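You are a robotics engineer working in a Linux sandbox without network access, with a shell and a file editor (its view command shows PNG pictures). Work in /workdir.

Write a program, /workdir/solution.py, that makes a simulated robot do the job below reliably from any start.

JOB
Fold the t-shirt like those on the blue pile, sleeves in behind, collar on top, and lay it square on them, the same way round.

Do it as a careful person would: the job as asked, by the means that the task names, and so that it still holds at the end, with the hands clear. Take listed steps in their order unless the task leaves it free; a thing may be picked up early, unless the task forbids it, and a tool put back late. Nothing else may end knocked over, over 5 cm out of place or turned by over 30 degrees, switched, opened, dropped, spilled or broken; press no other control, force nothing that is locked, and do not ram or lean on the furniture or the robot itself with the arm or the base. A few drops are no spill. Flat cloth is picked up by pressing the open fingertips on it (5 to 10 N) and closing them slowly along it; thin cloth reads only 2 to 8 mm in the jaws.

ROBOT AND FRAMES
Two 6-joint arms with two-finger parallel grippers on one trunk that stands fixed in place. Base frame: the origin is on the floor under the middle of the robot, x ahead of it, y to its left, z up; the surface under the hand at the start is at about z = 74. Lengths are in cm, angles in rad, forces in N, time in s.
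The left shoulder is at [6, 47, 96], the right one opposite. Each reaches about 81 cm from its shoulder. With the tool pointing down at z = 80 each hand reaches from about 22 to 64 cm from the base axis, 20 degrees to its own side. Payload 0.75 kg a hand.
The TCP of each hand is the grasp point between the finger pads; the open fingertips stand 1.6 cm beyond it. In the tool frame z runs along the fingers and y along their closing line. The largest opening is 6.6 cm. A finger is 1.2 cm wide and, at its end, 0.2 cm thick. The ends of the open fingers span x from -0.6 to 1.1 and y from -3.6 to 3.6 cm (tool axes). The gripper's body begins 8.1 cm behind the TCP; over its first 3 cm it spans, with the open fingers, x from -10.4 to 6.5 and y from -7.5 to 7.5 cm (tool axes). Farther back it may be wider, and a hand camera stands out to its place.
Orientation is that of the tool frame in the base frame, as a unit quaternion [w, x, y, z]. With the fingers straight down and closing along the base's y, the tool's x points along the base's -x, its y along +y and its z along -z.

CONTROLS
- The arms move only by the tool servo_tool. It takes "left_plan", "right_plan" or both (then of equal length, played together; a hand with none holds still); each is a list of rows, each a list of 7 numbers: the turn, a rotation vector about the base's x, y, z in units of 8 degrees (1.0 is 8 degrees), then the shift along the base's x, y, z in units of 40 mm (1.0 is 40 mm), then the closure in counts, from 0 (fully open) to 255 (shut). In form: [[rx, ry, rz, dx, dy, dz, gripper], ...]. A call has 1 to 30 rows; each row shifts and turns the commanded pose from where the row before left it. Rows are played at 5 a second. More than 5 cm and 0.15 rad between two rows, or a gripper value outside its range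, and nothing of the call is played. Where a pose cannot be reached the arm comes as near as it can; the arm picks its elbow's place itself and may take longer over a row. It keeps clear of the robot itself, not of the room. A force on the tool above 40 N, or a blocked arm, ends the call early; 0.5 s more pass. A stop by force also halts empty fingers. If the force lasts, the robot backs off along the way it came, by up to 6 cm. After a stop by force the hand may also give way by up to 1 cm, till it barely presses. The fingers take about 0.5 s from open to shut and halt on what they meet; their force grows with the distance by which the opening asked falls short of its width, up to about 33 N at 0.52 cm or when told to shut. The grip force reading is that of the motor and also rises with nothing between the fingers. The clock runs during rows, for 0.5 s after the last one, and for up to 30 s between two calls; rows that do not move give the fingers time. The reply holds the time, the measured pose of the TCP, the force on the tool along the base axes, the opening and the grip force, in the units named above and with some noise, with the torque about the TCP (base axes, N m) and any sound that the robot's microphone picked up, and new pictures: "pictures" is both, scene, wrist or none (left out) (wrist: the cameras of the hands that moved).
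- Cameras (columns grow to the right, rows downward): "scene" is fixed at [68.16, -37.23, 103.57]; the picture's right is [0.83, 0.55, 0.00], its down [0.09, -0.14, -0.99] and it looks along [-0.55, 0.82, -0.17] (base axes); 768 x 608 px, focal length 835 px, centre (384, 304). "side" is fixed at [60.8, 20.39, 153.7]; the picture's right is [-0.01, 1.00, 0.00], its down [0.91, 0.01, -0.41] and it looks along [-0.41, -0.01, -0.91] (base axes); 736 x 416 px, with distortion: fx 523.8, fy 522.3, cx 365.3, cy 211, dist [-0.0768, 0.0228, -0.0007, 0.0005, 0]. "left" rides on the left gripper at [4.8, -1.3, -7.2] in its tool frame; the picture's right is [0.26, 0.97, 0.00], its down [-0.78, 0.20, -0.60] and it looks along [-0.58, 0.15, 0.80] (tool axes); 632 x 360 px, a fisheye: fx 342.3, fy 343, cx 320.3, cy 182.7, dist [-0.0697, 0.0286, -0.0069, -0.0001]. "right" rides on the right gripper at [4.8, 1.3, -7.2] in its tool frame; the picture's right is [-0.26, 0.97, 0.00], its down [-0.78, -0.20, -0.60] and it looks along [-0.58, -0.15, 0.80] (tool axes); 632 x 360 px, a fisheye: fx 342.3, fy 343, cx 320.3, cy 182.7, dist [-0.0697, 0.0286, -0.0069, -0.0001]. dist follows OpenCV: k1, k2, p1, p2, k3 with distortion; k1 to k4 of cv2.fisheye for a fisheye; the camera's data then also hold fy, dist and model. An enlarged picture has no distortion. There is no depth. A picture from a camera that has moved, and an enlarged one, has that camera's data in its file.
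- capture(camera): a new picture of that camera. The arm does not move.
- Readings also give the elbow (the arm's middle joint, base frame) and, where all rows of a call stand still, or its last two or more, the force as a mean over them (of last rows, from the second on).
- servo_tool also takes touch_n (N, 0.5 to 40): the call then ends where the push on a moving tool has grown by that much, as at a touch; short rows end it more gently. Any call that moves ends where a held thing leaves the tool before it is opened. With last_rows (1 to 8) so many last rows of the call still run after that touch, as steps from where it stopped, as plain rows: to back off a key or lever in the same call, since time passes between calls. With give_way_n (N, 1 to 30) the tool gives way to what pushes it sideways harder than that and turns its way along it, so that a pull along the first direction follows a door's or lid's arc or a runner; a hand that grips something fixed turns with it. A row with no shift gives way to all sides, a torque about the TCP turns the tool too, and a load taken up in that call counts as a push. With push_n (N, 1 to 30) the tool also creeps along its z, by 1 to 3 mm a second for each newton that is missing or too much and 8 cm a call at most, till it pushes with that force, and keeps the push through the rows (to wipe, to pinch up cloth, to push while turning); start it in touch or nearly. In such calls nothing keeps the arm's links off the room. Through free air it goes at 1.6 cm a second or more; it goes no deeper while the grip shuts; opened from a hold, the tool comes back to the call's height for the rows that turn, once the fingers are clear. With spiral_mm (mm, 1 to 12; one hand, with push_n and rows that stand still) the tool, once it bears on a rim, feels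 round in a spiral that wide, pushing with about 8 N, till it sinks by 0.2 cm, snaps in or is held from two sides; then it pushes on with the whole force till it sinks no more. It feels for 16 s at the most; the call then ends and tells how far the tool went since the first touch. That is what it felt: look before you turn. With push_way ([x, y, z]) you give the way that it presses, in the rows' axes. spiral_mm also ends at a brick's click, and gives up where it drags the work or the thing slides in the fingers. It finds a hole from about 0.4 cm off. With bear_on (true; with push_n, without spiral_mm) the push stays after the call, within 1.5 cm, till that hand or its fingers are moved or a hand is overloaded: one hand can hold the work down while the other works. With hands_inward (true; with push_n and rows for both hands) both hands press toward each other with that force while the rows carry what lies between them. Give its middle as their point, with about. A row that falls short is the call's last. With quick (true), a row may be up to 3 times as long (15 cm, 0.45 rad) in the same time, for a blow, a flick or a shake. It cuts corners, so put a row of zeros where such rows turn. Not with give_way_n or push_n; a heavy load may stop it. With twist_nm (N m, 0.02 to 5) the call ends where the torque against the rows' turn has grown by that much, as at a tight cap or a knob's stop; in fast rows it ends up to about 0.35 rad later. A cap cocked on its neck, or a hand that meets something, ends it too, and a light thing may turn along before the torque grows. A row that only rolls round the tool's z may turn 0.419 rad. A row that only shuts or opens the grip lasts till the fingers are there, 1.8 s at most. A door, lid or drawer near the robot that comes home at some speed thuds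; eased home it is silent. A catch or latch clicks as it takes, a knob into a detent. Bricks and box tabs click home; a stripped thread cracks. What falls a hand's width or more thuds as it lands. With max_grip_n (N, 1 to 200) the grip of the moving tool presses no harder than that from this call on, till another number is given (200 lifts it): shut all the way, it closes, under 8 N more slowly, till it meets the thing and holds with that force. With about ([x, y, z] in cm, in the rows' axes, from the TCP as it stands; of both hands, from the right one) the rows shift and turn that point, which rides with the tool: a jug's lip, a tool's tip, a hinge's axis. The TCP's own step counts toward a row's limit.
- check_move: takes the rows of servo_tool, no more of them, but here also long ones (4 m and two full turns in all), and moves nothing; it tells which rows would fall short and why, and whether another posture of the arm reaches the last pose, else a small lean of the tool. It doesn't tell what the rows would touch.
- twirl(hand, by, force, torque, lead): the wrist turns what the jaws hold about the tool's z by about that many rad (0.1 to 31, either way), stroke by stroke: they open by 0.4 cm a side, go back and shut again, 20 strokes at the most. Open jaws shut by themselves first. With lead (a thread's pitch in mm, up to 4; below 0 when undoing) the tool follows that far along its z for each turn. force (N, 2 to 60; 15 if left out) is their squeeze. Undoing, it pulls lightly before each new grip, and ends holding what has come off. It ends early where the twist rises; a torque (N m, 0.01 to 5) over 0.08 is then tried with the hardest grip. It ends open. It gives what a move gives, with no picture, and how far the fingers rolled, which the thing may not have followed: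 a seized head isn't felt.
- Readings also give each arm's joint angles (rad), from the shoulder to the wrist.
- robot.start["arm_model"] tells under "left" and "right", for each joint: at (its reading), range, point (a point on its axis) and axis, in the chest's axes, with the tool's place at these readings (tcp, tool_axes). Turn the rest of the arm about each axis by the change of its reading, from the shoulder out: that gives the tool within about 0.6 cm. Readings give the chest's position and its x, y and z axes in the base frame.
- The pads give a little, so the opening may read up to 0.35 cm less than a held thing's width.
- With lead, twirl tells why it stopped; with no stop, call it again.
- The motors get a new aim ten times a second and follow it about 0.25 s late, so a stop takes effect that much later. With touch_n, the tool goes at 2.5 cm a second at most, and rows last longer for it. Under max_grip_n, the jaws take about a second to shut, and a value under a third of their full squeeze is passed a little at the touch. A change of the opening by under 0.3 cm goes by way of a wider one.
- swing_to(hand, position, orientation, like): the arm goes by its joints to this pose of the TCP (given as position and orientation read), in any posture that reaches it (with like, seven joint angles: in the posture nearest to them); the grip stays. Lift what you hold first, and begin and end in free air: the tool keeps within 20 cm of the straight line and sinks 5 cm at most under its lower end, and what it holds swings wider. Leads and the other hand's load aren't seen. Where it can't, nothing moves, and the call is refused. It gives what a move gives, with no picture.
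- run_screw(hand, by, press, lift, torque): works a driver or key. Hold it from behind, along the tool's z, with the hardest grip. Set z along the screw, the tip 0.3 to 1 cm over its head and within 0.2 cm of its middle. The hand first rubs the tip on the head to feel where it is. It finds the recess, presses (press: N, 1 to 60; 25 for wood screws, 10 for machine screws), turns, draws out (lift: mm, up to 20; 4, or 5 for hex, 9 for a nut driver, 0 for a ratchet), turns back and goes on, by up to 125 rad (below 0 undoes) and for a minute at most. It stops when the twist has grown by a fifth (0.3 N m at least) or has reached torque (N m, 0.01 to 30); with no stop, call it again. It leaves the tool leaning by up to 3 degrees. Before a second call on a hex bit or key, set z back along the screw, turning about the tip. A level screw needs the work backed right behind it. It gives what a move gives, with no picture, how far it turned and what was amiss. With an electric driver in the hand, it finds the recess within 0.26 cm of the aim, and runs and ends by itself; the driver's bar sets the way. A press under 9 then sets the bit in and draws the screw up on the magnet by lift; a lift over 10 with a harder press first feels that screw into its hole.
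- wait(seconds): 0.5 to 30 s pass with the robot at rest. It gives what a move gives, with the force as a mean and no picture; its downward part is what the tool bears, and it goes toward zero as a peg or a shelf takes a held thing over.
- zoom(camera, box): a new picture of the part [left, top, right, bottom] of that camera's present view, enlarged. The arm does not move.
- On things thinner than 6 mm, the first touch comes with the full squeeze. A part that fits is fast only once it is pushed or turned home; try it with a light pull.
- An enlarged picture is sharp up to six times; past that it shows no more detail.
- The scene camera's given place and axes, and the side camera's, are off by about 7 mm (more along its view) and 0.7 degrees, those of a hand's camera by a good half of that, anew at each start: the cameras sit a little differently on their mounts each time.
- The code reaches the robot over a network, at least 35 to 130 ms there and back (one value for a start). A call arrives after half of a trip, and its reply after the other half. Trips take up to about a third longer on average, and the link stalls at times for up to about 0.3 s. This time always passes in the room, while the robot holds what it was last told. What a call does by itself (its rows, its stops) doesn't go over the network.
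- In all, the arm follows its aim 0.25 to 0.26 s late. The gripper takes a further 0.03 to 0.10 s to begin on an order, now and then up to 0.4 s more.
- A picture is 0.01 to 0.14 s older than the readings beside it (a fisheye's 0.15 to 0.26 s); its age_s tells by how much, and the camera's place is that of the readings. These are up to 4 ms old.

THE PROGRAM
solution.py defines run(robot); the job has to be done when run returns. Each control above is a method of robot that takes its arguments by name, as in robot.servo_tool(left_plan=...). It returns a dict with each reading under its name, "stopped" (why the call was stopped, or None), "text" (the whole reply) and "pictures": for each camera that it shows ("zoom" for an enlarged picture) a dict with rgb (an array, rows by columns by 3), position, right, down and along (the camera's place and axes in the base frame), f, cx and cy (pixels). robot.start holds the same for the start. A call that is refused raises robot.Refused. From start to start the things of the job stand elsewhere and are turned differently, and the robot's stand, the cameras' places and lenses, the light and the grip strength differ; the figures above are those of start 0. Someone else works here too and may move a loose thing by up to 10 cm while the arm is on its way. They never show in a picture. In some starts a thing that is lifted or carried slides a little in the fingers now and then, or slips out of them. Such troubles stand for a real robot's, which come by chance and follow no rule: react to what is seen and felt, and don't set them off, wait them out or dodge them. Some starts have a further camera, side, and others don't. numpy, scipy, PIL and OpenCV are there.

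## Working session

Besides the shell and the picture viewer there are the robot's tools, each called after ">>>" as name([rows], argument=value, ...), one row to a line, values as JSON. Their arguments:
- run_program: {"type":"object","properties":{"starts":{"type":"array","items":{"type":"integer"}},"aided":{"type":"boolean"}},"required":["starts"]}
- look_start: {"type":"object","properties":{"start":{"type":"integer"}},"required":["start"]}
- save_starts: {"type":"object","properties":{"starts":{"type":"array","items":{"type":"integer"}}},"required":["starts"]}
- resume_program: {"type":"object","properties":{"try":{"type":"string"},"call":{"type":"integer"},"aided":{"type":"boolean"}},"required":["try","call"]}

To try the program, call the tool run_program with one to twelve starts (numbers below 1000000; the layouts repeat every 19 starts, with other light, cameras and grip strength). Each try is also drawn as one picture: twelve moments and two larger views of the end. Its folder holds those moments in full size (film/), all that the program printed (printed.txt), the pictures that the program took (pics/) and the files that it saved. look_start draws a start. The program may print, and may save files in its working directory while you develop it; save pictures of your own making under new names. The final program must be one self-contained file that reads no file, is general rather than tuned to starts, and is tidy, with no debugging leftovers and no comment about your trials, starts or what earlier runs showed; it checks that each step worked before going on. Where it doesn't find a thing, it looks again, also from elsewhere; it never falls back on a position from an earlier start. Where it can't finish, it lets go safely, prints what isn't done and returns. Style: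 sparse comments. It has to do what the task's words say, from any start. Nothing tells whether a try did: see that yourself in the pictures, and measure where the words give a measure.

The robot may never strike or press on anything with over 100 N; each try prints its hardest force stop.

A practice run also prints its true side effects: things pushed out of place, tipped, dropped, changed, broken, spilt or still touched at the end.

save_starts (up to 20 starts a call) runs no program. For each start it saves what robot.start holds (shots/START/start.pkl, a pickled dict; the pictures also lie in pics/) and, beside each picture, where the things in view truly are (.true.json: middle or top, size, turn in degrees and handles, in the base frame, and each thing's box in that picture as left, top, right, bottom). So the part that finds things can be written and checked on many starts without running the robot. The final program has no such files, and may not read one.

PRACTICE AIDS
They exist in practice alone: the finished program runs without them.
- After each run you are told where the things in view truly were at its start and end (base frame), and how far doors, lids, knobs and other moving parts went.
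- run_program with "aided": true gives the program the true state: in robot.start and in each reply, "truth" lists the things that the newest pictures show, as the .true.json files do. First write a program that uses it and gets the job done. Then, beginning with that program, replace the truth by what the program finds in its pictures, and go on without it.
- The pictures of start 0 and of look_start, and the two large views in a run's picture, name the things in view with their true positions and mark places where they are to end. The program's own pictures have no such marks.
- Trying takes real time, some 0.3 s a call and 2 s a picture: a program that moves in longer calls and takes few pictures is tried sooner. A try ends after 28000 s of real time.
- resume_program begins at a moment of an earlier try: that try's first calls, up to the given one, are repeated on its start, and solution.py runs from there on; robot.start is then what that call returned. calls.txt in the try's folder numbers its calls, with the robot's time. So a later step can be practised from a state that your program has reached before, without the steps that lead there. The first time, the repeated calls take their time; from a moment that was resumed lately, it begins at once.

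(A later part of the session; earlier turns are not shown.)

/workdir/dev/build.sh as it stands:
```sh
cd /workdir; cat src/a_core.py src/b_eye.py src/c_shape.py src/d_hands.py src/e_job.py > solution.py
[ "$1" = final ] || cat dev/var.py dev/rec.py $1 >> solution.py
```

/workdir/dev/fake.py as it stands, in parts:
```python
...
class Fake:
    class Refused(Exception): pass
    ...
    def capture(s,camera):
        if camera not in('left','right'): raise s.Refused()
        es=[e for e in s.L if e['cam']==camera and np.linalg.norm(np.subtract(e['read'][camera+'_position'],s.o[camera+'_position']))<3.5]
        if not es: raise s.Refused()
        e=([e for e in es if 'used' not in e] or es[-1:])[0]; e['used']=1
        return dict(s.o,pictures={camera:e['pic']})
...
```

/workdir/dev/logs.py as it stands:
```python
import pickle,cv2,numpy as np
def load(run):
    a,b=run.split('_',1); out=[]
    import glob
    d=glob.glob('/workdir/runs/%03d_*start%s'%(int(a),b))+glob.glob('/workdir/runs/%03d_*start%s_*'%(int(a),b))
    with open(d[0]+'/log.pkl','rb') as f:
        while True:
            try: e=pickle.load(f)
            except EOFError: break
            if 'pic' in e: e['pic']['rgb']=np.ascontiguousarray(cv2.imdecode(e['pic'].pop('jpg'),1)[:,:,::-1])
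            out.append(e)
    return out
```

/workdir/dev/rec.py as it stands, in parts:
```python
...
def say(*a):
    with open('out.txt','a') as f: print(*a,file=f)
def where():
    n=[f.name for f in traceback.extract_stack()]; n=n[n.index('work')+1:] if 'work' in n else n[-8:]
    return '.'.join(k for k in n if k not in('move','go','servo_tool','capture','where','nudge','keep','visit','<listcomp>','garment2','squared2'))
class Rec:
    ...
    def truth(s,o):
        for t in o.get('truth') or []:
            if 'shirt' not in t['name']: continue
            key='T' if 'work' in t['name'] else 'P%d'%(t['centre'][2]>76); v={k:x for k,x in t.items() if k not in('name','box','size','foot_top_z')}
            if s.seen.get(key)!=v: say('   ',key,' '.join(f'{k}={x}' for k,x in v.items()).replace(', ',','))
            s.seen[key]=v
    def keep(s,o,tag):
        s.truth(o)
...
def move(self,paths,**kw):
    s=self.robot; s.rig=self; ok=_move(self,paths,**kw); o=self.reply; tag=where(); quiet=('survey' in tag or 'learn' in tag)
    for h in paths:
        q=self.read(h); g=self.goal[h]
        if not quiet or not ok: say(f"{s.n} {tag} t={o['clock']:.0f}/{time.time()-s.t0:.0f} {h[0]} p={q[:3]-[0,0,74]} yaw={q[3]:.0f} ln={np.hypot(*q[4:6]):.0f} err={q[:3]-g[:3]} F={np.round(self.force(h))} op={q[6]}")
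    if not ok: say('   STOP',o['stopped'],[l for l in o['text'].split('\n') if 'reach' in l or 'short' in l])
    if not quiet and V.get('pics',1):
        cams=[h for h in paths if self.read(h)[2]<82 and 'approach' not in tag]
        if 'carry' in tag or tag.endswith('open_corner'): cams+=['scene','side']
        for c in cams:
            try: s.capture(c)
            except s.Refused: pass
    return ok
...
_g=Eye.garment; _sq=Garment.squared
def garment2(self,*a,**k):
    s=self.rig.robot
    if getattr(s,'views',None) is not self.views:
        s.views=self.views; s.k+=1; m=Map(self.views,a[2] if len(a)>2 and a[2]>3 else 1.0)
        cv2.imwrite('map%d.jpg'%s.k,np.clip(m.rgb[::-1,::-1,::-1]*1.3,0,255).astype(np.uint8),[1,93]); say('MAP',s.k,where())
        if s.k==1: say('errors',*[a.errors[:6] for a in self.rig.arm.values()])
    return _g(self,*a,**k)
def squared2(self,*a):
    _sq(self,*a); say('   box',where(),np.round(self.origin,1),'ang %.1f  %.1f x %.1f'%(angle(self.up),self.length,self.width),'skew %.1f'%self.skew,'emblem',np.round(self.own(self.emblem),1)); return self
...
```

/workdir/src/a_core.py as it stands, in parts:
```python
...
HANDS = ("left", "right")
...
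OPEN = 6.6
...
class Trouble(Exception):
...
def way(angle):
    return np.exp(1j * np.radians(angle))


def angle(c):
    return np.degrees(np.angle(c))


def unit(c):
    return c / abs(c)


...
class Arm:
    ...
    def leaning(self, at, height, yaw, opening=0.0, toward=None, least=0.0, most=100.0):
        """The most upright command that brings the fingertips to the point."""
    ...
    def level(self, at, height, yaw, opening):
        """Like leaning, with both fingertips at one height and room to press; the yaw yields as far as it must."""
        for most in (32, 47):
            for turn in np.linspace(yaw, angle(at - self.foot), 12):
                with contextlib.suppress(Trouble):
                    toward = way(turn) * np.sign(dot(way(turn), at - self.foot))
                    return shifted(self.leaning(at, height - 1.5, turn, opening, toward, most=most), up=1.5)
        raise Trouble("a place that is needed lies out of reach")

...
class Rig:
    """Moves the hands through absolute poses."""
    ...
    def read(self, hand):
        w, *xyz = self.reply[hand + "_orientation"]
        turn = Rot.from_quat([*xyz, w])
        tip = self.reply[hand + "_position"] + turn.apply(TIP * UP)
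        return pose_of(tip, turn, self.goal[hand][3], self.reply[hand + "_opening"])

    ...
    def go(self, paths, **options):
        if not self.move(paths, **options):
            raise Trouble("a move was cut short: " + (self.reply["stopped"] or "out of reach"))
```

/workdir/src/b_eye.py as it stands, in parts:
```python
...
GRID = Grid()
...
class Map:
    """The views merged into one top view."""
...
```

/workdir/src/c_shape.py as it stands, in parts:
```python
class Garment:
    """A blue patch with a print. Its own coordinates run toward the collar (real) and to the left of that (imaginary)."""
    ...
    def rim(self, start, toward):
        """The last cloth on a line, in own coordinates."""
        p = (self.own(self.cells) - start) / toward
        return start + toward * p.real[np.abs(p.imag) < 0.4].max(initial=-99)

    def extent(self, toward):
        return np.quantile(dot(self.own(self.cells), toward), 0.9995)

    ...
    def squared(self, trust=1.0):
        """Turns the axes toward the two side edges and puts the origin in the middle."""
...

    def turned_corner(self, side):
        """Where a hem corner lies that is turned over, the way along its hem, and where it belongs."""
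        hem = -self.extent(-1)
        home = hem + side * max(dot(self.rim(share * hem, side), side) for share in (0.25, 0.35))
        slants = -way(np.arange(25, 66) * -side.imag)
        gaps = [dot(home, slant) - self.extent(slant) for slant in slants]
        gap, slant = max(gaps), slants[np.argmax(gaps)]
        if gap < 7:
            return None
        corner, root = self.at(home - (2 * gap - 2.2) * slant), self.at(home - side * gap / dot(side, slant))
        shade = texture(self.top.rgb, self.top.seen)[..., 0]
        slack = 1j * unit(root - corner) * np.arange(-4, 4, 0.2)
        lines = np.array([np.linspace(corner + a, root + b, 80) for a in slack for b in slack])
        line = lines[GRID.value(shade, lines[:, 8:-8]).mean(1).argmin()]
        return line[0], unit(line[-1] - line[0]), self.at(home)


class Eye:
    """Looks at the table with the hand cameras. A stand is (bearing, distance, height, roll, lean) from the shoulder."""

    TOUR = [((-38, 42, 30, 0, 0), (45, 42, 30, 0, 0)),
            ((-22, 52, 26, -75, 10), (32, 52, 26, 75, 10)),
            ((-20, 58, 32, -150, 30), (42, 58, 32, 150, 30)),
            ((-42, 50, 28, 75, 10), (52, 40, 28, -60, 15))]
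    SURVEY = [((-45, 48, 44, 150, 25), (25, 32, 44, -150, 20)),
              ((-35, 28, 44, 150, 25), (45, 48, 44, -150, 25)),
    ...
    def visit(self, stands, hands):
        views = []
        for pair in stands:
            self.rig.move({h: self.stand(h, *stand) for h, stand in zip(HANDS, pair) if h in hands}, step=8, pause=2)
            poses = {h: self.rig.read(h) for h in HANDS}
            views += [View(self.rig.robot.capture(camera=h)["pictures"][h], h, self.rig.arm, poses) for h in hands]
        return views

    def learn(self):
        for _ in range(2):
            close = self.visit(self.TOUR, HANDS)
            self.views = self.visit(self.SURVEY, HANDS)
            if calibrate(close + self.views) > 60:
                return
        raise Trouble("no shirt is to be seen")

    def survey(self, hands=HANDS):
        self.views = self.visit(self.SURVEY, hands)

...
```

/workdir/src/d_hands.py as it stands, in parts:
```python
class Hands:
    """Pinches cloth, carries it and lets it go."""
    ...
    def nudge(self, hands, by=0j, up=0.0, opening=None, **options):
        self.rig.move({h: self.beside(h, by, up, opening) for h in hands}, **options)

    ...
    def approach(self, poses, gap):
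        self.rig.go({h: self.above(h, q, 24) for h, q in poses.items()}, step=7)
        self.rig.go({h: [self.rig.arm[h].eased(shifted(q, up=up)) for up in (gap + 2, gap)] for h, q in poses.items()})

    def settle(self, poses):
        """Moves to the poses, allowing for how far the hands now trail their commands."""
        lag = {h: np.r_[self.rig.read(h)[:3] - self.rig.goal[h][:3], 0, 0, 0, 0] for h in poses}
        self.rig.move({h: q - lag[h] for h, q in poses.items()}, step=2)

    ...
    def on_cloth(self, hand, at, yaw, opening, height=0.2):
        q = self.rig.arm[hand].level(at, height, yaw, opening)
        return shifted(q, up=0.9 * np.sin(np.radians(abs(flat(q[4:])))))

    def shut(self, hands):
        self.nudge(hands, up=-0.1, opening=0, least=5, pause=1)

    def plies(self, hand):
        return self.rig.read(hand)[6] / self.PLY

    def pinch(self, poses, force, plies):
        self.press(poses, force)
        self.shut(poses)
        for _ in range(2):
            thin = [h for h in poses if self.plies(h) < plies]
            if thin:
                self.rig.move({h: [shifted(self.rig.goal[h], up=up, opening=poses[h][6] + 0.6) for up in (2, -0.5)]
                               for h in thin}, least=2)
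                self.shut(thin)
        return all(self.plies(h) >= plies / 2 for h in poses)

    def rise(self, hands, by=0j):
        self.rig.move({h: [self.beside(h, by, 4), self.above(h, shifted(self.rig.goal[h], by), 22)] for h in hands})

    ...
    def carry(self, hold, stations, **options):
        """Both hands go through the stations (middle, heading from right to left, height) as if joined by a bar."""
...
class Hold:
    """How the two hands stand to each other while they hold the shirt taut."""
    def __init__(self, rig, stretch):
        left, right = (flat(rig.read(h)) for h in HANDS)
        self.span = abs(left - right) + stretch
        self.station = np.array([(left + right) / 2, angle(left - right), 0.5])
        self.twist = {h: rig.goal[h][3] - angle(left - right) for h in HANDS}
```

View /workdir/pics/o.png

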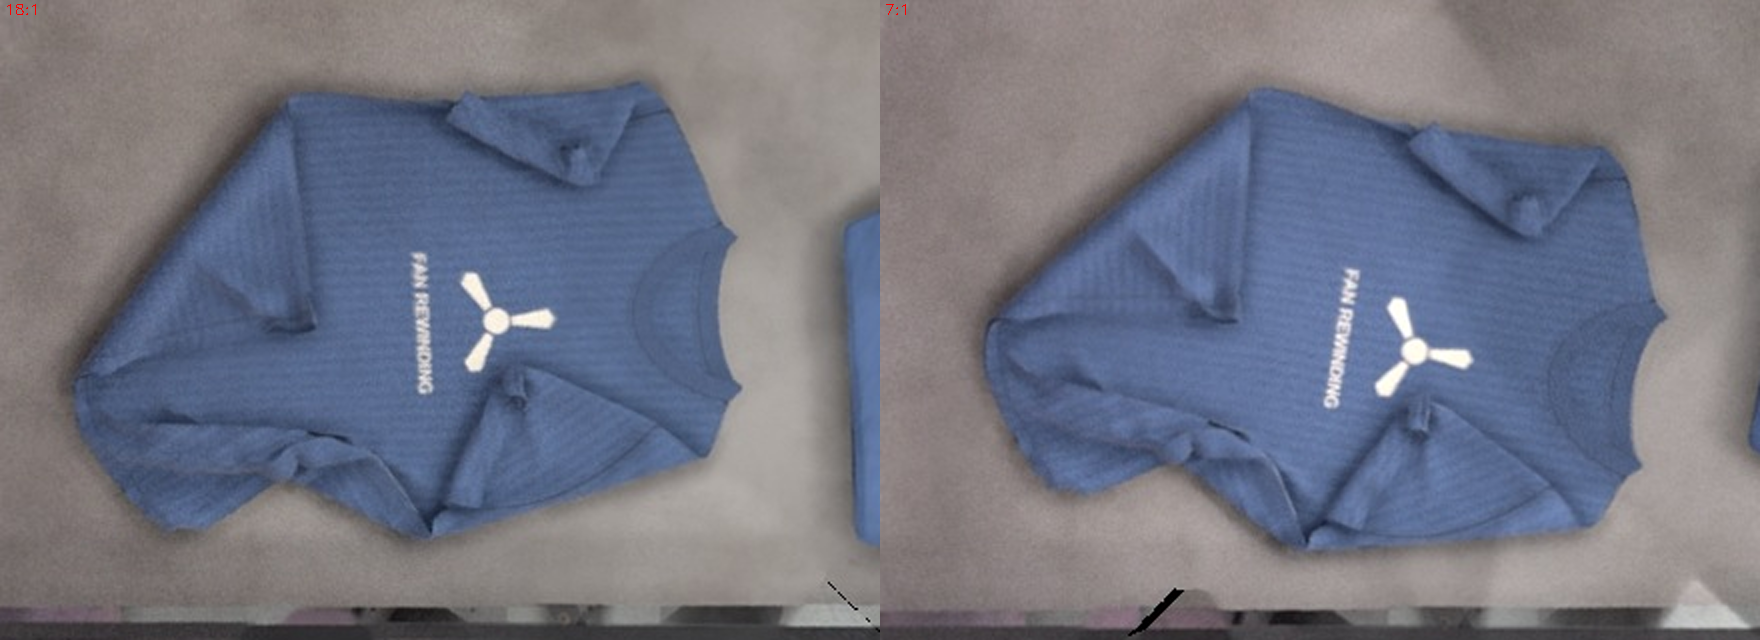

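```bash
cd /workdir; python - <<'E'
import re
p='src/a_core.py'; s=open(p).read()
s=s.replace('''        for most in (32, 47):
            for turn in np.linspace(yaw, angle(at - self.foot), 12):
''','''        outward = angle(at - self.foot)
        for most in (32, 47):
            for turn in np.linspace(yaw, outward + 160 * round((yaw - outward) / 200), 12):
''')
open(p,'w').write(s)
p='src/c_shape.py'; s=open(p).read()
i=s.index('    def turned_corner'); j=s.index('class Eye')
s=s[:i].rstrip()+'\n\n\n'+s[j:]
i=s.index('    def survey')
s=s[:i]+'''    def survey(self):
        self.views = self.visit(self.SURVEY, HANDS)

    def glance(self, hand, at):
        out, side = at - self.rig.arm[hand].foot, 1 if hand == "left" else -1
        stands = [(angle(out) + side * turn, min(abs(out) + beyond, 60), 42, side * 150, 30) for turn, beyond in ((8, -18), (-4, 2))]
        self.views = self.visit(zip(stands, stands), [hand])

    def garment(self, near=None, low=0.5, high=0.5, within=True):
        """The patch nearest to a place, or the largest, whose edge rises from low to high."""
        top = Map(self.views, high)
        top.blue &= within
        blobs = top.blobs()
        if not blobs:
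            raise Trouble("no shirt is to be seen")
        blob = blobs[0] if near is None else min(blobs, key=lambda b: abs(GRID.cells[b].mean() - near))
        if high > low:
            blob = blob & ndimage.binary_fill_holes(Map(self.views, low).blue)
        return Garment(top, blob)
'''
open(p,'w').write(s)
p='src/d_hands.py'; s=open(p).read()
s=s.replace('''        self.station = np.array([(left + right) / 2, angle(left - right), 0.5])
        self.twist = {h: rig.goal[h][3] - angle(left - right) for h in HANDS}''','''        heading = 90 + angle((left - right) / 1j)
        self.station = np.array([(left + right) / 2, heading, 0.5])
        self.twist = {h: rig.goal[h][3] - heading for h in HANDS}''')
open(p,'w').write(s)
E
cat > src/e_job.py <<'E'


class Pile:
    """Where the pile is, and how the right hand slides it by pushing at its foot."""

    HEIGHT = 3.9

    def __init__(self, eye, hands):
        self.eye, self.hands = eye, hands
        seen = eye.garment(hands.rig.arm["right"].foot + 40, 0.7, 2.5).squared(0)
        self.length, self.width = seen.length + 1, seen.width + 0.6
        self.middle, self.up, self.top = seen.at(0.5), seen.up, self.HEIGHT
        self.note_print()

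    def at(self, own):
        return self.middle + own * self.up

    def ground(self, margin):
        own = (GRID.cells - self.middle) / self.up
        return (np.abs(own.real) < self.length / 2 + margin) & (np.abs(own.imag) < self.width / 2 + margin)

    def note_print(self):
        seen = self.eye.garment(self.middle, self.top, self.top, self.ground(4))
        self.offset, self.turn = seen.own(self.middle), self.up / seen.up

    def look(self):
        self.eye.glance("right", self.middle)
        seen = self.eye.garment(self.middle, self.top, self.top, self.ground(8))
        self.middle, self.up = seen.at(self.offset), seen.up * self.turn

    def strokes(self, middle, up, to_middle, to_up):
        """For arrays of moves: where to push, which way, the poses passed, and how awkward that is."""
        shift, turn = to_middle - middle + 1e-6, np.angle(to_up / up) + 1e-6
        push = unit(shift) * np.exp(-0.5j * turn) / up
        inward = 1j ** np.rint(angle(push) / 90)
        sideways, slant = np.abs(inward.imag) > 0.5, push / inward
        depth = np.where(sideways, self.width, self.length - 4 * (inward.real < 0)) / 2
        lever = self.length * self.width / 6.4 * 2 * np.sin(turn / 2) / abs(shift)
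        offset = -(lever + depth * slant.imag) / slant.real
        room = np.where(sideways, self.length / 2 - 7 + 1.5 * np.sign(offset * inward.imag), self.width / 2 - 5.5)
        touch = inward * (1j * np.clip(offset, -room, room) - depth)
        swing = np.exp(1j * np.linspace(0, 1, 7)[:, None] * turn)
        middles, ups = middle + shift * (swing - 1) / (swing[-1] - 1), up * swing
        nearest = (middles.real - (abs(ups.real) * self.length + abs(ups.imag) * self.width) / 2)
        faults = (abs(angle(slant)) / 4 - 4, abs(offset) - room, 27 - (middles + ups * (touch - 2 * inward)).real.min(0),
                  np.minimum(21, nearest[[0, -1]].min(0)) - nearest.min(0))
        return touch, inward, middles, ups, 10 + abs(shift) + 10 * abs(turn) + 8 * np.maximum(faults, 0).sum(0)

    def stroke(self, middle, up):
        """The one push that leads there, or the first of the best two."""
        rng = np.random.default_rng(0)
        stops = np.r_[middle, (middle + self.middle) / 2 + rng.normal(0, 7, (8000, 2)) @ [1, 1j]]
        turns = np.r_[up, self.up * way(rng.normal(angle(up / self.up) / 2, 20, 8000))]
        touch, inward, middles, ups, cost = self.strokes(self.middle, self.up, stops, turns)
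        cost[1:] += self.strokes(stops, turns, middle, up)[-1][1:] + 8 * np.maximum(43 - stops[1:].real, 0)
        touch, inward, middles, ups = (a[..., cost.argmin()] for a in (touch, inward, middles, ups))
        rig = self.hands.rig

        def at(n, back):
            return rig.arm["right"].leaning(middles[n] + ups[n] * (touch - back * inward), V["push_h"],
                                            angle(ups[n]) + 90 * abs(inward.imag), OPEN, -ups[n] * inward, least=-15)

        self.hands.approach({"right": at(0, 3.5)}, 3)
        rig.go({"right": [at(0, 3.5)] + [at(n, 0.6) for n in range(7)] + [at(6, 3.5)]}, step=2)
        self.hands.rise(["right"])
        self.middle, self.up = middles[-1], ups[-1]

    def slide(self, middle, up, slack):
        for _ in range(5):
            if abs(self.middle - middle) < slack and abs(angle(up / self.up)) < 3 * slack:
                return
            self.stroke(middle, up)
            self.look()
        raise Trouble("the pile did not slide to its place")


class Job:
    LAY = 31 + 4j
    DOCK, DOCK_UP = 48.5 - 25.5j, way(-50)

    def __init__(self, robot):
        self.rig = Rig(robot)
        self.eye, self.hands = Eye(self.rig), Hands(self.rig)

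    def take_shoulder(self, shirt, hand):
        side = 1j if hand == "right" else -1j
        at = shirt.at(shirt.rim(side * V["U"], 1) - V["sh_in"])
        if not self.hands.pinch({hand: self.hands.on_cloth(hand, at, angle(-shirt.up) + 15 * side.imag, V["bite"])}, 7, 3):
            raise Trouble("a shoulder was not caught")
        return at

    def take_shoulders(self, shirt):
        left, right = (self.rig.arm[h] for h in HANDS)
        shift = complex(48.5 - shirt.at(20).real, min(0, -13 - shirt.at(20).imag))
        outward = shift.real > -0.5
        if outward:
            far = self.take_shoulder(shirt, "right")
        tip, yaw = shirt.at(1.5 - 6.5j), angle(1j * shirt.up)
        q = left.level(tip, V["air"], yaw, 4.0)
        self.hands.approach({"left": q}, 4)
        self.hands.settle({"left": q})
        self.hands.shut(["left"])
        if self.hands.plies("left") < 1:
            raise Trouble("the sleeve was not caught")
        end = shirt.at(8 - 27j) + shift * outward
        end = complex(max(end.real, 24.5), end.imag)
        paths = {"left": [left.leaning(tip + (end - tip) * s, z, q[3]) for s, z in ((0.15, 8), (0.55, 12), (1, 10), (1, 5))]}
        if outward:
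            paths["right"] = [right.leaning(far + shift * s, 1.5, self.rig.goal["right"][3]) for s in (0, 0.5, 1, 1)]
        self.rig.go(paths, step=3)
        self.hands.nudge(["left"], up=1, opening=4, least=2)
        self.hands.rise(["left"])
        self.eye.glance("left", shirt.at(10 - 5j) + shift * outward)
        shirt = self.eye.garment(within=~self.pile.ground(1))
        near = self.take_shoulder(shirt, "left")
        if not outward:
            self.rig.go({"left": left.leaning(complex(min(near.real, 28.5), near.imag), 1.5, self.rig.goal["left"][3])}, step=3)
            self.eye.glance("right", shirt.at(10 + 5j))
            self.take_shoulder(self.eye.garment(within=~self.pile.ground(1)), "right")

    def fold_across(self):
        hold = Hold(self.rig, V["stretch"])
        hold.twist = {"left": -105, "right": -90} if V["untwist"] else hold.twist
        end = self.LAY + 0.5j * hold.span
        middle, heading, _ = hold.station
        top, over = self.pile.length - 8, V["over"]
        low = top + V["c1"]
        self.hands.carry(hold, [(middle + 5j, heading, 18), (42 + 10j, 130, 48), (end + top - 34, 90, low + 34)], pause=5)
        self.hands.carry(hold, [(end + top + over, 90, low - over)], step=V["speed"])
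        self.hands.carry(hold, [(end + top - 2, 90, low - 3), (end + 4, 90, 5), (end, 90, 0.8)], step=3.5)
        self.hands.nudge(HANDS, -0.5, 1, opening=V["bite"], least=3)
        self.hands.rise(HANDS)

    def fold_sides(self, shirt):
        pile, bite = self.pile, V["sbite"]
        line = 0.5j * pile.width
        along = angle(-shirt.up)
        poses = {"left": self.hands.on_cloth("left", shirt.at(shirt.rim(line, -1) + V["f_in"]), along - 180, bite, 0.4),
                 "right": self.hands.on_cloth("right", shirt.at(shirt.rim(line, 1) - V["s_in"]), along, bite, 0.4)}
        if not self.hands.pinch(poses, V["sforce"], 6):
            raise Trouble("the shirt was not caught")
        hold = Hold(self.rig, V["stretch2"])
        middle, heading, _ = hold.station
        ahead = shirt.own(middle).real - (shirt.extent(1) + shirt.rim(0, -1).real) / 2
        half, over = pile.width / 2, 1.5
        low = pile.width - bite / 2 + V["c2"]

        def station(left, height):
            return pile.at(complex(ahead, left)), angle(-pile.up), pile.top + height

        self.hands.carry(hold, [(middle + 2j, heading, 12)])
        self.hands.carry(hold, [(middle + 3j, heading, 30), (44 + 4j, 50, 48), (48 - 6j, 100, 55), station(21 - half, low + 21)], pause=3)
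        self.hands.carry(hold, [station(-half - over, low - over)], step=3.5)
        self.hands.carry(hold, [station(2 - half, low - 2.5), station(half - bite / 2 - 3, 5), station(half - bite / 2, 1.5)], step=3.5)
        self.hands.nudge(HANDS, 1j * pile.up, opening=2.5, least=3)
        self.hands.rise(HANDS, 4j * pile.up)

    def work(self):
        self.eye.learn()
        pile = self.pile = Pile(self.eye, self.hands)
        self.take_shoulders(self.eye.garment(within=~pile.ground(1)))
        self.fold_across()
        self.eye.survey()
        self.eye.garment(within=~pile.ground(1)).squared(0)
        pile.look()
        home = pile.middle, pile.up
        pile.slide(self.DOCK, self.DOCK_UP, 2.5)
        self.eye.survey()
        self.fold_sides(self.eye.garment(within=~pile.ground(1)))
        pile.top += 1.5
        self.eye.survey()
        pile.note_print()
        pile.slide(*home, 2)


def run(robot):
    try:
        Job(robot).work()
    except (Trouble, robot.Refused) as trouble:
        print("Not done:", trouble)
E
cat > dev/var.py <<'E'


V=dict(U=18,sh_in=2.5,bite=4,air=1.3,stretch=1.5,untwist=0,over=1.5,c1=2,speed=3.5,push_h=-0.2,sbite=6,f_in=2.5,s_in=4.5,sforce=9,stretch2=1.2,c2=2.5)
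VARIANTS={
18:dict(),
16:dict(U=19.5),
13:dict(untwist=1,sbite=5),
7:dict(stretch=3),
1:dict(U=19.5,stretch=3,untwist=1),
8:dict(U=17,sforce=13),
5:dict(air=1.0,s_in=5.5),
17:dict(U=19.5,untwist=1,sbite=5),
12:dict(speed=2.5,air=1.0,sforce=13),
2:dict(bite=3,sh_in=2),
3:dict(U=17,stretch=3),
0:dict(untwist=1,stretch=2.5),
}
E
sed -i 's/opening=poses\[h\]\[6\] + 0.6/opening=min(poses[h][6] + 0.6, OPEN)/' src/d_hands.py
python - <<'E'
p='dev/rec.py'; s=open(p).read()
s=s.replace("quiet=('survey' in tag or 'learn' in tag)","quiet=('survey' in tag or 'learn' in tag or 'glance' in tag)")
s=s.replace("tag.endswith('open_corner')","tag.endswith('take_shoulders')")
s=s.replace("    return _g(self,*a,**k)\n","    g=_g(self,*a,**k); say('   seen',where(),np.round(g.emblem,1),'ang %.1f'%angle(g.up)); return g\n")
s=s.replace("if s.seen.get(key)!=v:","if s.seen.get(key)!=v and s.seen.get(key+'n')!=s.last['clock']:").replace("            s.seen[key]=v\n","            s.seen[key]=v; s.seen[key+'n']=s.last['clock']\n")
open(p,'w').write(s)
E
cat > dev/dry.py <<'E'


# dry run: every move is flown too high, and the folded shapes are made up
V['pics']=0
_m2=Rig.move
def lifted(self,paths,**kw):
    if 'stroke' in where() and V.get('realpush'): return _m2(self,paths,**kw)
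    P={h:np.array(np.atleast_2d(p)) for h,p in paths.items()}
    for p in P.values(): p[:,2]=np.maximum(p[:,2],79.5)
    return _m2(self,P,**kw)
Rig.move=lifted
Hands.plies=lambda s,h:8
def _press(self,poses,force): self.approach(poses,3.5)
Hands.press=_press
def fake(neck,up,L):
    g=Garment.__new__(Garment); g.origin=g.emblem=neck-22.2*up; g.up=up; c=(GRID.cells-neck)/up; g.cells=GRID.cells[(c.real<np.minimum(1.8,1.8-(abs(c.imag)-7)*.45))&(c.real>-L)&(abs(c.imag)<23.5)]; return g
_g3=Eye.garment
def garment3(self,*a,**k):
    w=where()
    if self.rig.robot.last['clock']<25:
        g=_g3(self,*a,**k); self.first=g; self.n=0; return g
    try: _g3(self,*a,**k)
    except Trouble: pass
    if 'take_sh' in w:
        self.n+=1; n=self.first.at(22.2); return fake(complex(max(n.real,48.5) if self.n==1 else 46.5,min(n.imag,-15)),self.first.up,65)
    return fake(25.5+22j,-1+0j,34)
Eye.garment=garment3
Pile.look=lambda s:s.eye.glance('right',s.middle)
E
python - <<'E'
p='/workdir/dev/fake.py'; s=open(p).read()
s=s.replace("        if not es: raise s.Refused()\n","        if not es: es=[e for e in s.L if e['cam']==camera][:1]\n")
open(p,'w').write(s)
E
sh dev/build.sh dev/dry.py; python dev/fake.py 10_18 10_0 10_3 10_7 10_1 10_17; grep -E "layout|TROUBLE|stroke t|carry|take_shoulders t|shut" /tmp/f/out.txt | sed -E 's/ err=.*//' | head -150
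```

```text
Not done: a place that is needed lies out of reach
10_18 16.400000000000002 3.8897171020507812
10_0 167.79999999999995 5.349108934402466
10_3 148.79999999999995 5.407002925872803
10_7 165.60000000000005 5.2603724002838135
10_1 171.59999999999994 4.682459592819214
10_17 145.39999999999998 4.539380788803101
layout 18 {} wall 2415.338501214981
   TROUBLE take_shoulders.take_shoulder.on_cloth.level._t ('a place that is needed lies out of reach',)
layout 0 {'untwist': 1, 'stretch': 2.5} wall 2419.368352651596
27 take_shoulders.take_shoulder.pinch.shut.lifted t=23/4 r p=[61.5 -7.4  5.5] yaw=59 ln=29
31 take_shoulders.shut.lifted t=29/4 l p=[38.9 10.6  5.5] yaw=-4 ln=2
   TROUBLE take_shoulders.garment3.garment.__init__._t ('the print of a shirt is not to be seen',)
41 take_shoulders.take_shoulder.pinch.shut.lifted t=43/4 l p=[31.4 -7.5  5.5] yaw=71 ln=5
43 fold_across.carry.lifted t=51/4 l p=[25.4 42.5 65.3] yaw=-14 ln=45
43 fold_across.carry.lifted t=51/4 r p=[25.9  3.9 64.8] yaw=1 ln=74
44 fold_across.carry.lifted t=54/4 l p=[61.2 42.4 30. ] yaw=-13 ln=14
44 fold_across.carry.lifted t=54/4 r p=[61.4  3.8 29.3] yaw=1 ln=58
45 fold_across.carry.lifted t=58/4 l p=[31.3 42.4  5.5] yaw=-11 ln=0
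45 fold_across.carry.lifted t=58/4 r p=[31.2  3.8  5.5] yaw=1 ln=1
94 fold_sides.pinch.shut.lifted t=115/5 l p=[57.1  8.   5.5] yaw=-177 ln=18
94 fold_sides.pinch.shut.lifted t=115/5 r p=[31.5  7.9  5.5] yaw=1 ln=11
95 fold_sides.carry.lifted t=116/5 l p=[57.8 10.  12.8] yaw=-175 ln=16
95 fold_sides.carry.lifted t=116/5 r p=[31.1  9.8 12.2] yaw=2 ln=11
96 fold_sides.carry.lifted t=123/5 l p=[43.5 -8.4 53.1] yaw=-45 ln=74
96 fold_sides.carry.lifted t=123/5 r p=[ 60.9 -29.3  52.4] yaw=132 ln=55
97 fold_sides.carry.lifted t=126/5 l p=[ 26.4 -23.   30.6] yaw=-45 ln=53
97 fold_sides.carry.lifted t=126/5 r p=[ 43.6 -43.7  29.9] yaw=132 ln=15
98 fold_sides.carry.lifted t=129/5 l p=[46.6 -6.2  6.2] yaw=-45 ln=20
98 fold_sides.carry.lifted t=129/5 r p=[ 63.9 -26.9   5.6] yaw=132 ln=6
   TROUBLE note_print.garment3.garment.__init__._t ('the print of a shirt is not to be seen',)
layout 3 {'U': 17, 'stretch': 3} wall 2424.568907737732
28 take_shoulders.shut.lifted t=22/4 l p=[46.   2.   5.5] yaw=7 ln=4
   TROUBLE take_shoulders.garment3.garment.__init__._t ('the print of a shirt is not to be seen',)
38 take_shoulders.take_shoulder.pinch.shut.lifted t=36/4 l p=[ 37.3 -14.7   5.5] yaw=98 ln=34
   TROUBLE take_shoulders.garment3.garment.__init__._t ('the print of a shirt is not to be seen',)
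46 take_shoulders.take_shoulder.pinch.shut.lifted t=47/4 r p=[ 63.1 -10.7   5.5] yaw=60 ln=33
48 fold_across.carry.lifted t=55/4 l p=[25.5 41.6 64.9] yaw=-16 ln=44
48 fold_across.carry.lifted t=55/4 r p=[25.3  4.  65. ] yaw=2 ln=76
49 fold_across.carry.lifted t=59/4 l p=[61.1 41.7 29.4] yaw=-15 ln=14
49 fold_across.carry.lifted t=59/4 r p=[61.   4.2 29.5] yaw=-0 ln=60
50 fold_across.carry.lifted t=62/4 l p=[31.3 41.6  5.5] yaw=-13 ln=1
50 fold_across.carry.lifted t=62/4 r p=[31.   4.4  5.5] yaw=0 ln=4
91 fold_sides.pinch.shut.lifted t=107/5 l p=[57.2  8.1  5.5] yaw=-179 ln=17
91 fold_sides.pinch.shut.lifted t=107/5 r p=[31.3  8.5  5.5] yaw=1 ln=8
92 fold_sides.carry.lifted t=108/5 l p=[58.  10.  12.5] yaw=-179 ln=16
92 fold_sides.carry.lifted t=108/5 r p=[30.6 10.9 12.4] yaw=2 ln=13
93 fold_sides.carry.lifted t=114/5 l p=[43.8 -8.4 52.6] yaw=-47 ln=74
93 fold_sides.carry.lifted t=114/5 r p=[ 61.  -29.1  52.6] yaw=134 ln=56
94 fold_sides.carry.lifted t=117/5 l p=[ 26.6 -23.   30.1] yaw=-47 ln=53
94 fold_sides.carry.lifted t=117/5 r p=[ 44.  -43.5  30. ] yaw=132 ln=18
95 fold_sides.carry.lifted t=120/5 l p=[46.7 -6.2  5.9] yaw=-47 ln=20
95 fold_sides.carry.lifted t=120/5 r p=[ 64.1 -26.6   5.8] yaw=132 ln=9
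   TROUBLE note_print.garment3.garment.__init__._t ('the print of a shirt is not to be seen',)
layout 7 {'stretch': 3} wall 2430.021199464798
27 take_shoulders.take_shoulder.pinch.shut.lifted t=23/4 r p=[ 58.8 -15.5   5.5] yaw=90 ln=18
31 take_shoulders.shut.lifted t=30/4 l p=[38.2  4.2  5.5] yaw=-8 ln=4
41 take_shoulders.take_shoulder.pinch.shut.lifted t=44/4 l p=[32.5 -9.6  5.5] yaw=66 ln=19
43 fold_across.carry.lifted t=51/4 l p=[25.1 40.9 64.8] yaw=-19 ln=44
43 fold_across.carry.lifted t=51/4 r p=[25.6  3.8 63.9] yaw=-0 ln=72
44 fold_across.carry.lifted t=55/4 l p=[60.8 40.9 29.5] yaw=-16 ln=14
44 fold_across.carry.lifted t=55/4 r p=[61.   3.5 28.4] yaw=1 ln=56
45 fold_across.carry.lifted t=58/4 l p=[31.1 40.9  5.5] yaw=-12 ln=1
45 fold_across.carry.lifted t=58/4 r p=[31.1  3.4  5.5] yaw=1 ln=3
94 fold_sides.pinch.shut.lifted t=113/5 l p=[57.   8.3  5.5] yaw=-180 ln=16
94 fold_sides.pinch.shut.lifted t=113/5 r p=[31.5  7.6  5.5] yaw=1 ln=16
95 fold_sides.carry.lifted t=114/5 l p=[57.6 10.5 12.7] yaw=-180 ln=16
95 fold_sides.carry.lifted t=114/5 r p=[31.   9.  11.7] yaw=1 ln=9
96 fold_sides.carry.lifted t=120/5 l p=[43.7 -8.3 52.7] yaw=-51 ln=74
96 fold_sides.carry.lifted t=120/5 r p=[ 61.  -29.6  51.6] yaw=129 ln=53
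97 fold_sides.carry.lifted t=123/5 l p=[ 26.5 -22.8  30.2] yaw=-51 ln=53
97 fold_sides.carry.lifted t=123/5 r p=[ 43.5 -44.   29.2] yaw=129 ln=14
98 fold_sides.carry.lifted t=126/5 l p=[46.5 -6.1  6.1] yaw=-51 ln=20
98 fold_sides.carry.lifted t=126/5 r p=[ 63.6 -27.3   5.5] yaw=129 ln=5
   TROUBLE note_print.garment3.garment.__init__._t ('the print of a shirt is not to be seen',)
layout 1 {'U': 19.5, 'stretch': 3, 'untwist': 1} wall 2435.2471754550934
28 take_shoulders.shut.lifted t=23/3 l p=[44.7  3.4  5.5] yaw=3 ln=4
38 take_shoulders.take_shoulder.pinch.shut.lifted t=37/3 l p=[ 32.1 -11.4   5.5] yaw=78 ln=20
   TROUBLE take_shoulders.garment3.garment.__init__._t ('the print of a shirt is not to be seen',)
46 take_shoulders.take_shoulder.pinch.shut.lifted t=47/4 r p=[66.1 -9.6  5.5] yaw=48 ln=44
48 fold_across.carry.lifted t=55/4 l p=[25.5 44.4 65.4] yaw=-18 ln=43
48 fold_across.carry.lifted t=55/4 r p=[25.7  4.  65.3] yaw=-1 ln=75
49 fold_across.carry.lifted t=59/4 l p=[61.5 44.4 30.1] yaw=-15 ln=16
49 fold_across.carry.lifted t=59/4 r p=[61.4  4.1 29.8] yaw=-3 ln=60
50 fold_across.carry.lifted t=63/4 l p=[31.6 44.4  5.5] yaw=-12 ln=2
50 fold_across.carry.lifted t=63/4 r p=[31.1  4.4  5.5] yaw=-3 ln=4
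99 fold_sides.pinch.shut.lifted t=117/4 l p=[57.3  7.6  5.5] yaw=-179 ln=18
99 fold_sides.pinch.shut.lifted t=117/4 r p=[31.4  8.4  5.5] yaw=-3 ln=6
100 fold_sides.carry.lifted t=118/4 l p=[58.2  9.3 12.9] yaw=-178 ln=18
100 fold_sides.carry.lifted t=118/4 r p=[30.9 10.7 12.4] yaw=-5 ln=13
102 fold_sides.carry.lifted t=125/4 l p=[43.4 -8.4 53.3] yaw=-46 ln=73
102 fold_sides.carry.lifted t=125/4 r p=[ 60.8 -29.1  52.8] yaw=127 ln=56
103 fold_sides.carry.lifted t=128/4 l p=[ 26.3 -23.1  30.9] yaw=-46 ln=55
103 fold_sides.carry.lifted t=128/4 r p=[ 43.8 -43.5  30.2] yaw=126 ln=17
104 fold_sides.carry.lifted t=131/4 l p=[46.7 -6.4  6.3] yaw=-46 ln=22
104 fold_sides.carry.lifted t=131/4 r p=[ 64.1 -26.5   5.8] yaw=126 ln=8
   TROUBLE note_print.garment3.garment.__init__._t ('the print of a shirt is not to be seen',)
layout 17 {'U': 19.5, 'untwist': 1, 'sbite': 5} wall 2439.9219183921814
27 take_shoulders.take_shoulder.pinch.shut.lifted t=23/3 r p=[ 62.2 -12.2   5.5] yaw=70 ln=29
31 take_shoulders.shut.lifted t=30/3 l p=[39.2  6.2  5.5] yaw=-11 ln=1
   TROUBLE take_shoulders.garment3.garment.__init__._t ('the print of a shirt is not to be seen',)
41 take_shoulders.take_shoulder.pinch.shut.lifted t=44/3 l p=[30.5 -5.8  5.5] yaw=63 ln=3
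43 fold_across.carry.lifted t=51/3 l p=[25.3 45.5 64.6] yaw=-18 ln=43
43 fold_across.carry.lifted t=51/3 r p=[25.2  4.  64.7] yaw=1 ln=72
44 fold_across.carry.lifted t=55/3 l p=[61.  45.5 29.1] yaw=-17 ln=15
44 fold_across.carry.lifted t=55/3 r p=[60.9  4.1 29.3] yaw=-1 ln=59
45 fold_across.carry.lifted t=58/3 l p=[31.5 45.5  5.5] yaw=-15 ln=1
45 fold_across.carry.lifted t=58/3 r p=[31.1  4.3  5.5] yaw=-1 ln=2
   TROUBLE garment3.garment.__init__._t ('the print of a shirt is not to be seen',)
   TROUBLE garment3.garment.__init__._t ('the print of a shirt is not to be seen',)
86 fold_sides.pinch.shut.lifted t=102/4 l p=[57.1  7.7  5.5] yaw=-181 ln=19
86 fold_sides.pinch.shut.lifted t=102/4 r p=[31.4  8.5  5.5] yaw=-1 ln=10
87 fold_sides.carry.lifted t=103/4 l p=[57.9  9.3 12.4] yaw=-182 ln=17
87 fold_sides.carry.lifted t=103/4 r p=[30.9 10.8 12.4] yaw=-1 ln=12
89 fold_sides.carry.lifted t=111/4 l p=[43.6 -8.8 53.1] yaw=-50 ln=73
89 fold_sides.carry.lifted t=111/4 r p=[ 60.9 -29.   53.1] yaw=131 ln=56
90 fold_sides.carry.lifted t=113/4 l p=[ 26.4 -23.3  30.6] yaw=-50 ln=55
90 fold_sides.carry.lifted t=113/4 r p=[ 43.9 -43.5  30.5] yaw=130 ln=17
91 fold_sides.carry.lifted t=117/4 l p=[46.9 -6.3  5.8] yaw=-50 ln=21
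91 fold_sides.carry.lifted t=117/4 r p=[ 64.4 -26.3   5.8] yaw=130 ln=11
   TROUBLE note_print.garment3.garment.__init__._t ('the print of a shirt is not to be seen',)
```

```bash
cd /workdir; python - <<'E'
p='src/e_job.py'; s=open(p).read()
s=s.replace("shift = complex(48.5 - shirt.at(20).real, min(0, -13 - shirt.at(20).imag))\n        outward = shift.real > -0.5","shift = complex(47.5 - shirt.at(20).real, min(0, -13 - shirt.at(20).imag))\n        outward = shift.real > 1.5")
s=s.replace("left.leaning(complex(min(near.real, 28.5), near.imag), 1.5","left.leaning(complex(min(near.real, 27.5), min(near.imag, -12)), 1.5")
open(p,'w').write(s)
E
sh dev/build.sh dev/dry.py; python dev/fake.py 10_18 10_13 10_16 10_2 10_8 10_5 10_12 10_3 10_17| grep -v '^10'; grep -E "layout|TROUBLE|stroke.lifted|stroke.approach" /tmp/f/out.txt | grep -v "print of" | sed -E 's/ err=.*//' | grep -v ' 24\.[0-9 ]\]'| grep -v ' 23\.[0-9 ]\]' | head -70; sh dev/build.sh
```

```text
Not done: a place that is needed lies out of reach
layout 18 {} wall 2455.065756559372
70 slide.stroke.approach.lifted t=80/4 r p=[ 36.9 -58.3   5.5] yaw=92 ln=16
71 slide.stroke.lifted t=86/4 r p=[ 30.5 -31.7   5.5] yaw=40 ln=7
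111 slide.stroke.approach.lifted t=136/5 r p=[55.1 -7.2  5.5] yaw=41 ln=9
112 slide.stroke.lifted t=141/5 r p=[ 32.9 -24.4   5.5] yaw=92 ln=17
layout 13 {'untwist': 1, 'sbite': 5} wall 2460.2206082344055
70 slide.stroke.approach.lifted t=81/4 r p=[ 41.4 -60.9   5.5] yaw=92 ln=12
71 slide.stroke.lifted t=87/4 r p=[ 33.1 -34.    5.5] yaw=45 ln=9
111 slide.stroke.approach.lifted t=137/5 r p=[54.7 -5.6  5.5] yaw=42 ln=13
112 slide.stroke.lifted t=143/5 r p=[ 34.7 -25.7   5.5] yaw=93 ln=18
layout 16 {'U': 19.5} wall 2465.3516812324524
70 slide.stroke.approach.lifted t=81/4 r p=[ 46.8 -61.3   5.5] yaw=91 ln=15
71 slide.stroke.lifted t=85/4 r p=[ 36.6 -40.    5.5] yaw=47 ln=15
78 slide.stroke.approach.lifted t=95/4 r p=[ 62.8 -48.6   5.5] yaw=-42 ln=9
79 slide.stroke.lifted t=98/4 r p=[ 56.5 -44.7   5.5] yaw=-51 ln=15
119 slide.stroke.approach.lifted t=146/5 r p=[ 32.6 -10.1   5.5] yaw=-51 ln=14
120 slide.stroke.lifted t=149/5 r p=[ 32.3 -19.4   5.5] yaw=-37 ln=14
127 slide.stroke.approach.lifted t=159/5 r p=[51.8 -9.1  5.5] yaw=54 ln=1
128 slide.stroke.lifted t=163/5 r p=[ 38.8 -26.7   5.5] yaw=91 ln=14
layout 2 {'bite': 3, 'sh_in': 2} wall 2470.0063903331757
70 slide.stroke.approach.lifted t=81/4 r p=[ 43.1 -59.5   5.5] yaw=107 ln=12
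71 slide.stroke.lifted t=86/4 r p=[ 32.2 -34.2   5.5] yaw=53 ln=8
78 slide.stroke.approach.lifted t=96/4 r p=[ 62.5 -46.8   5.5] yaw=-41 ln=8
79 slide.stroke.lifted t=99/4 r p=[ 58.7 -43.    5.5] yaw=-43 ln=13
119 slide.stroke.approach.lifted t=148/5 r p=[ 31.6 -11.9   5.5] yaw=-41 ln=18
120 slide.stroke.lifted t=151/5 r p=[ 31.4 -21.5   5.5] yaw=-24 ln=18
127 slide.stroke.approach.lifted t=161/5 r p=[51.2 -8.8  5.5] yaw=63 ln=6
128 slide.stroke.lifted t=165/5 r p=[ 36.3 -25.4   5.5] yaw=107 ln=19
layout 8 {'U': 17, 'sforce': 13} wall 2474.7845017910004
70 slide.stroke.approach.lifted t=82/5 r p=[ 39.  -60.    5.5] yaw=79 ln=13
71 slide.stroke.lifted t=86/5 r p=[ 34.7 -36.2   5.5] yaw=44 ln=8
111 slide.stroke.approach.lifted t=137/5 r p=[55.4 -6.5  5.5] yaw=43 ln=12
112 slide.stroke.lifted t=141/5 r p=[ 38.9 -23.8   5.5] yaw=79 ln=17
layout 5 {'air': 1.0, 's_in': 5.5} wall 2480.0806045532227
65 slide.stroke.approach.lifted t=77/4 r p=[ 39.4 -59.1   5.5] yaw=80 ln=12
66 slide.stroke.lifted t=81/4 r p=[ 34.9 -36.    5.5] yaw=45 ln=8
107 slide.stroke.approach.lifted t=132/5 r p=[55.3 -6.3  5.5] yaw=43 ln=12
108 slide.stroke.lifted t=136/5 r p=[ 39.  -23.    5.5] yaw=79 ln=18
layout 12 {'speed': 2.5, 'air': 1.0, 'sforce': 13} wall 2484.9585654735565
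65 slide.stroke.approach.lifted t=80/4 r p=[ 47.4 -64.2   5.5] yaw=91 ln=12
66 slide.stroke.lifted t=84/4 r p=[ 46.5 -51.2   5.5] yaw=89 ln=12
73 slide.stroke.approach.lifted t=95/4 r p=[ 34.5 -50.4   5.5] yaw=89 ln=13
74 slide.stroke.lifted t=100/4 r p=[ 28.2 -27.6   5.5] yaw=44 ln=7
115 slide.stroke.approach.lifted t=150/5 r p=[ 29.  -13.    5.5] yaw=-47 ln=16
116 slide.stroke.lifted t=153/5 r p=[ 28.7 -17.4   5.5] yaw=-39 ln=16
123 slide.stroke.approach.lifted t=163/5 r p=[54.6 -7.7  5.5] yaw=49 ln=10
124 slide.stroke.lifted t=168/5 r p=[ 38.6 -28.7   5.5] yaw=91 ln=16
layout 3 {'U': 17, 'stretch': 3} wall 2489.5908579826355
   TROUBLE take_shoulders.take_shoulder.on_cloth.level._t ('a place that is needed lies out of reach',)
layout 17 {'U': 19.5, 'untwist': 1, 'sbite': 5} wall 2493.0704686641693
65 slide.stroke.approach.lifted t=79/4 r p=[ 41.2 -64.2   5.5] yaw=101 ln=15
66 slide.stroke.lifted t=84/4 r p=[ 31.2 -31.3   5.5] yaw=38 ln=7
107 slide.stroke.approach.lifted t=135/4 r p=[56.2 -7.2  5.5] yaw=39 ln=13
108 slide.stroke.lifted t=140/4 r p=[ 31.2 -30.6   5.5] yaw=101 ln=14
```

```bash
cd /workdir; sed -i 's/^3:dict(U=17,stretch=3)/3:dict(U=20.5,stretch=3)/' dev/var.py; sh dev/build.sh
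```

```text
(no output)
```

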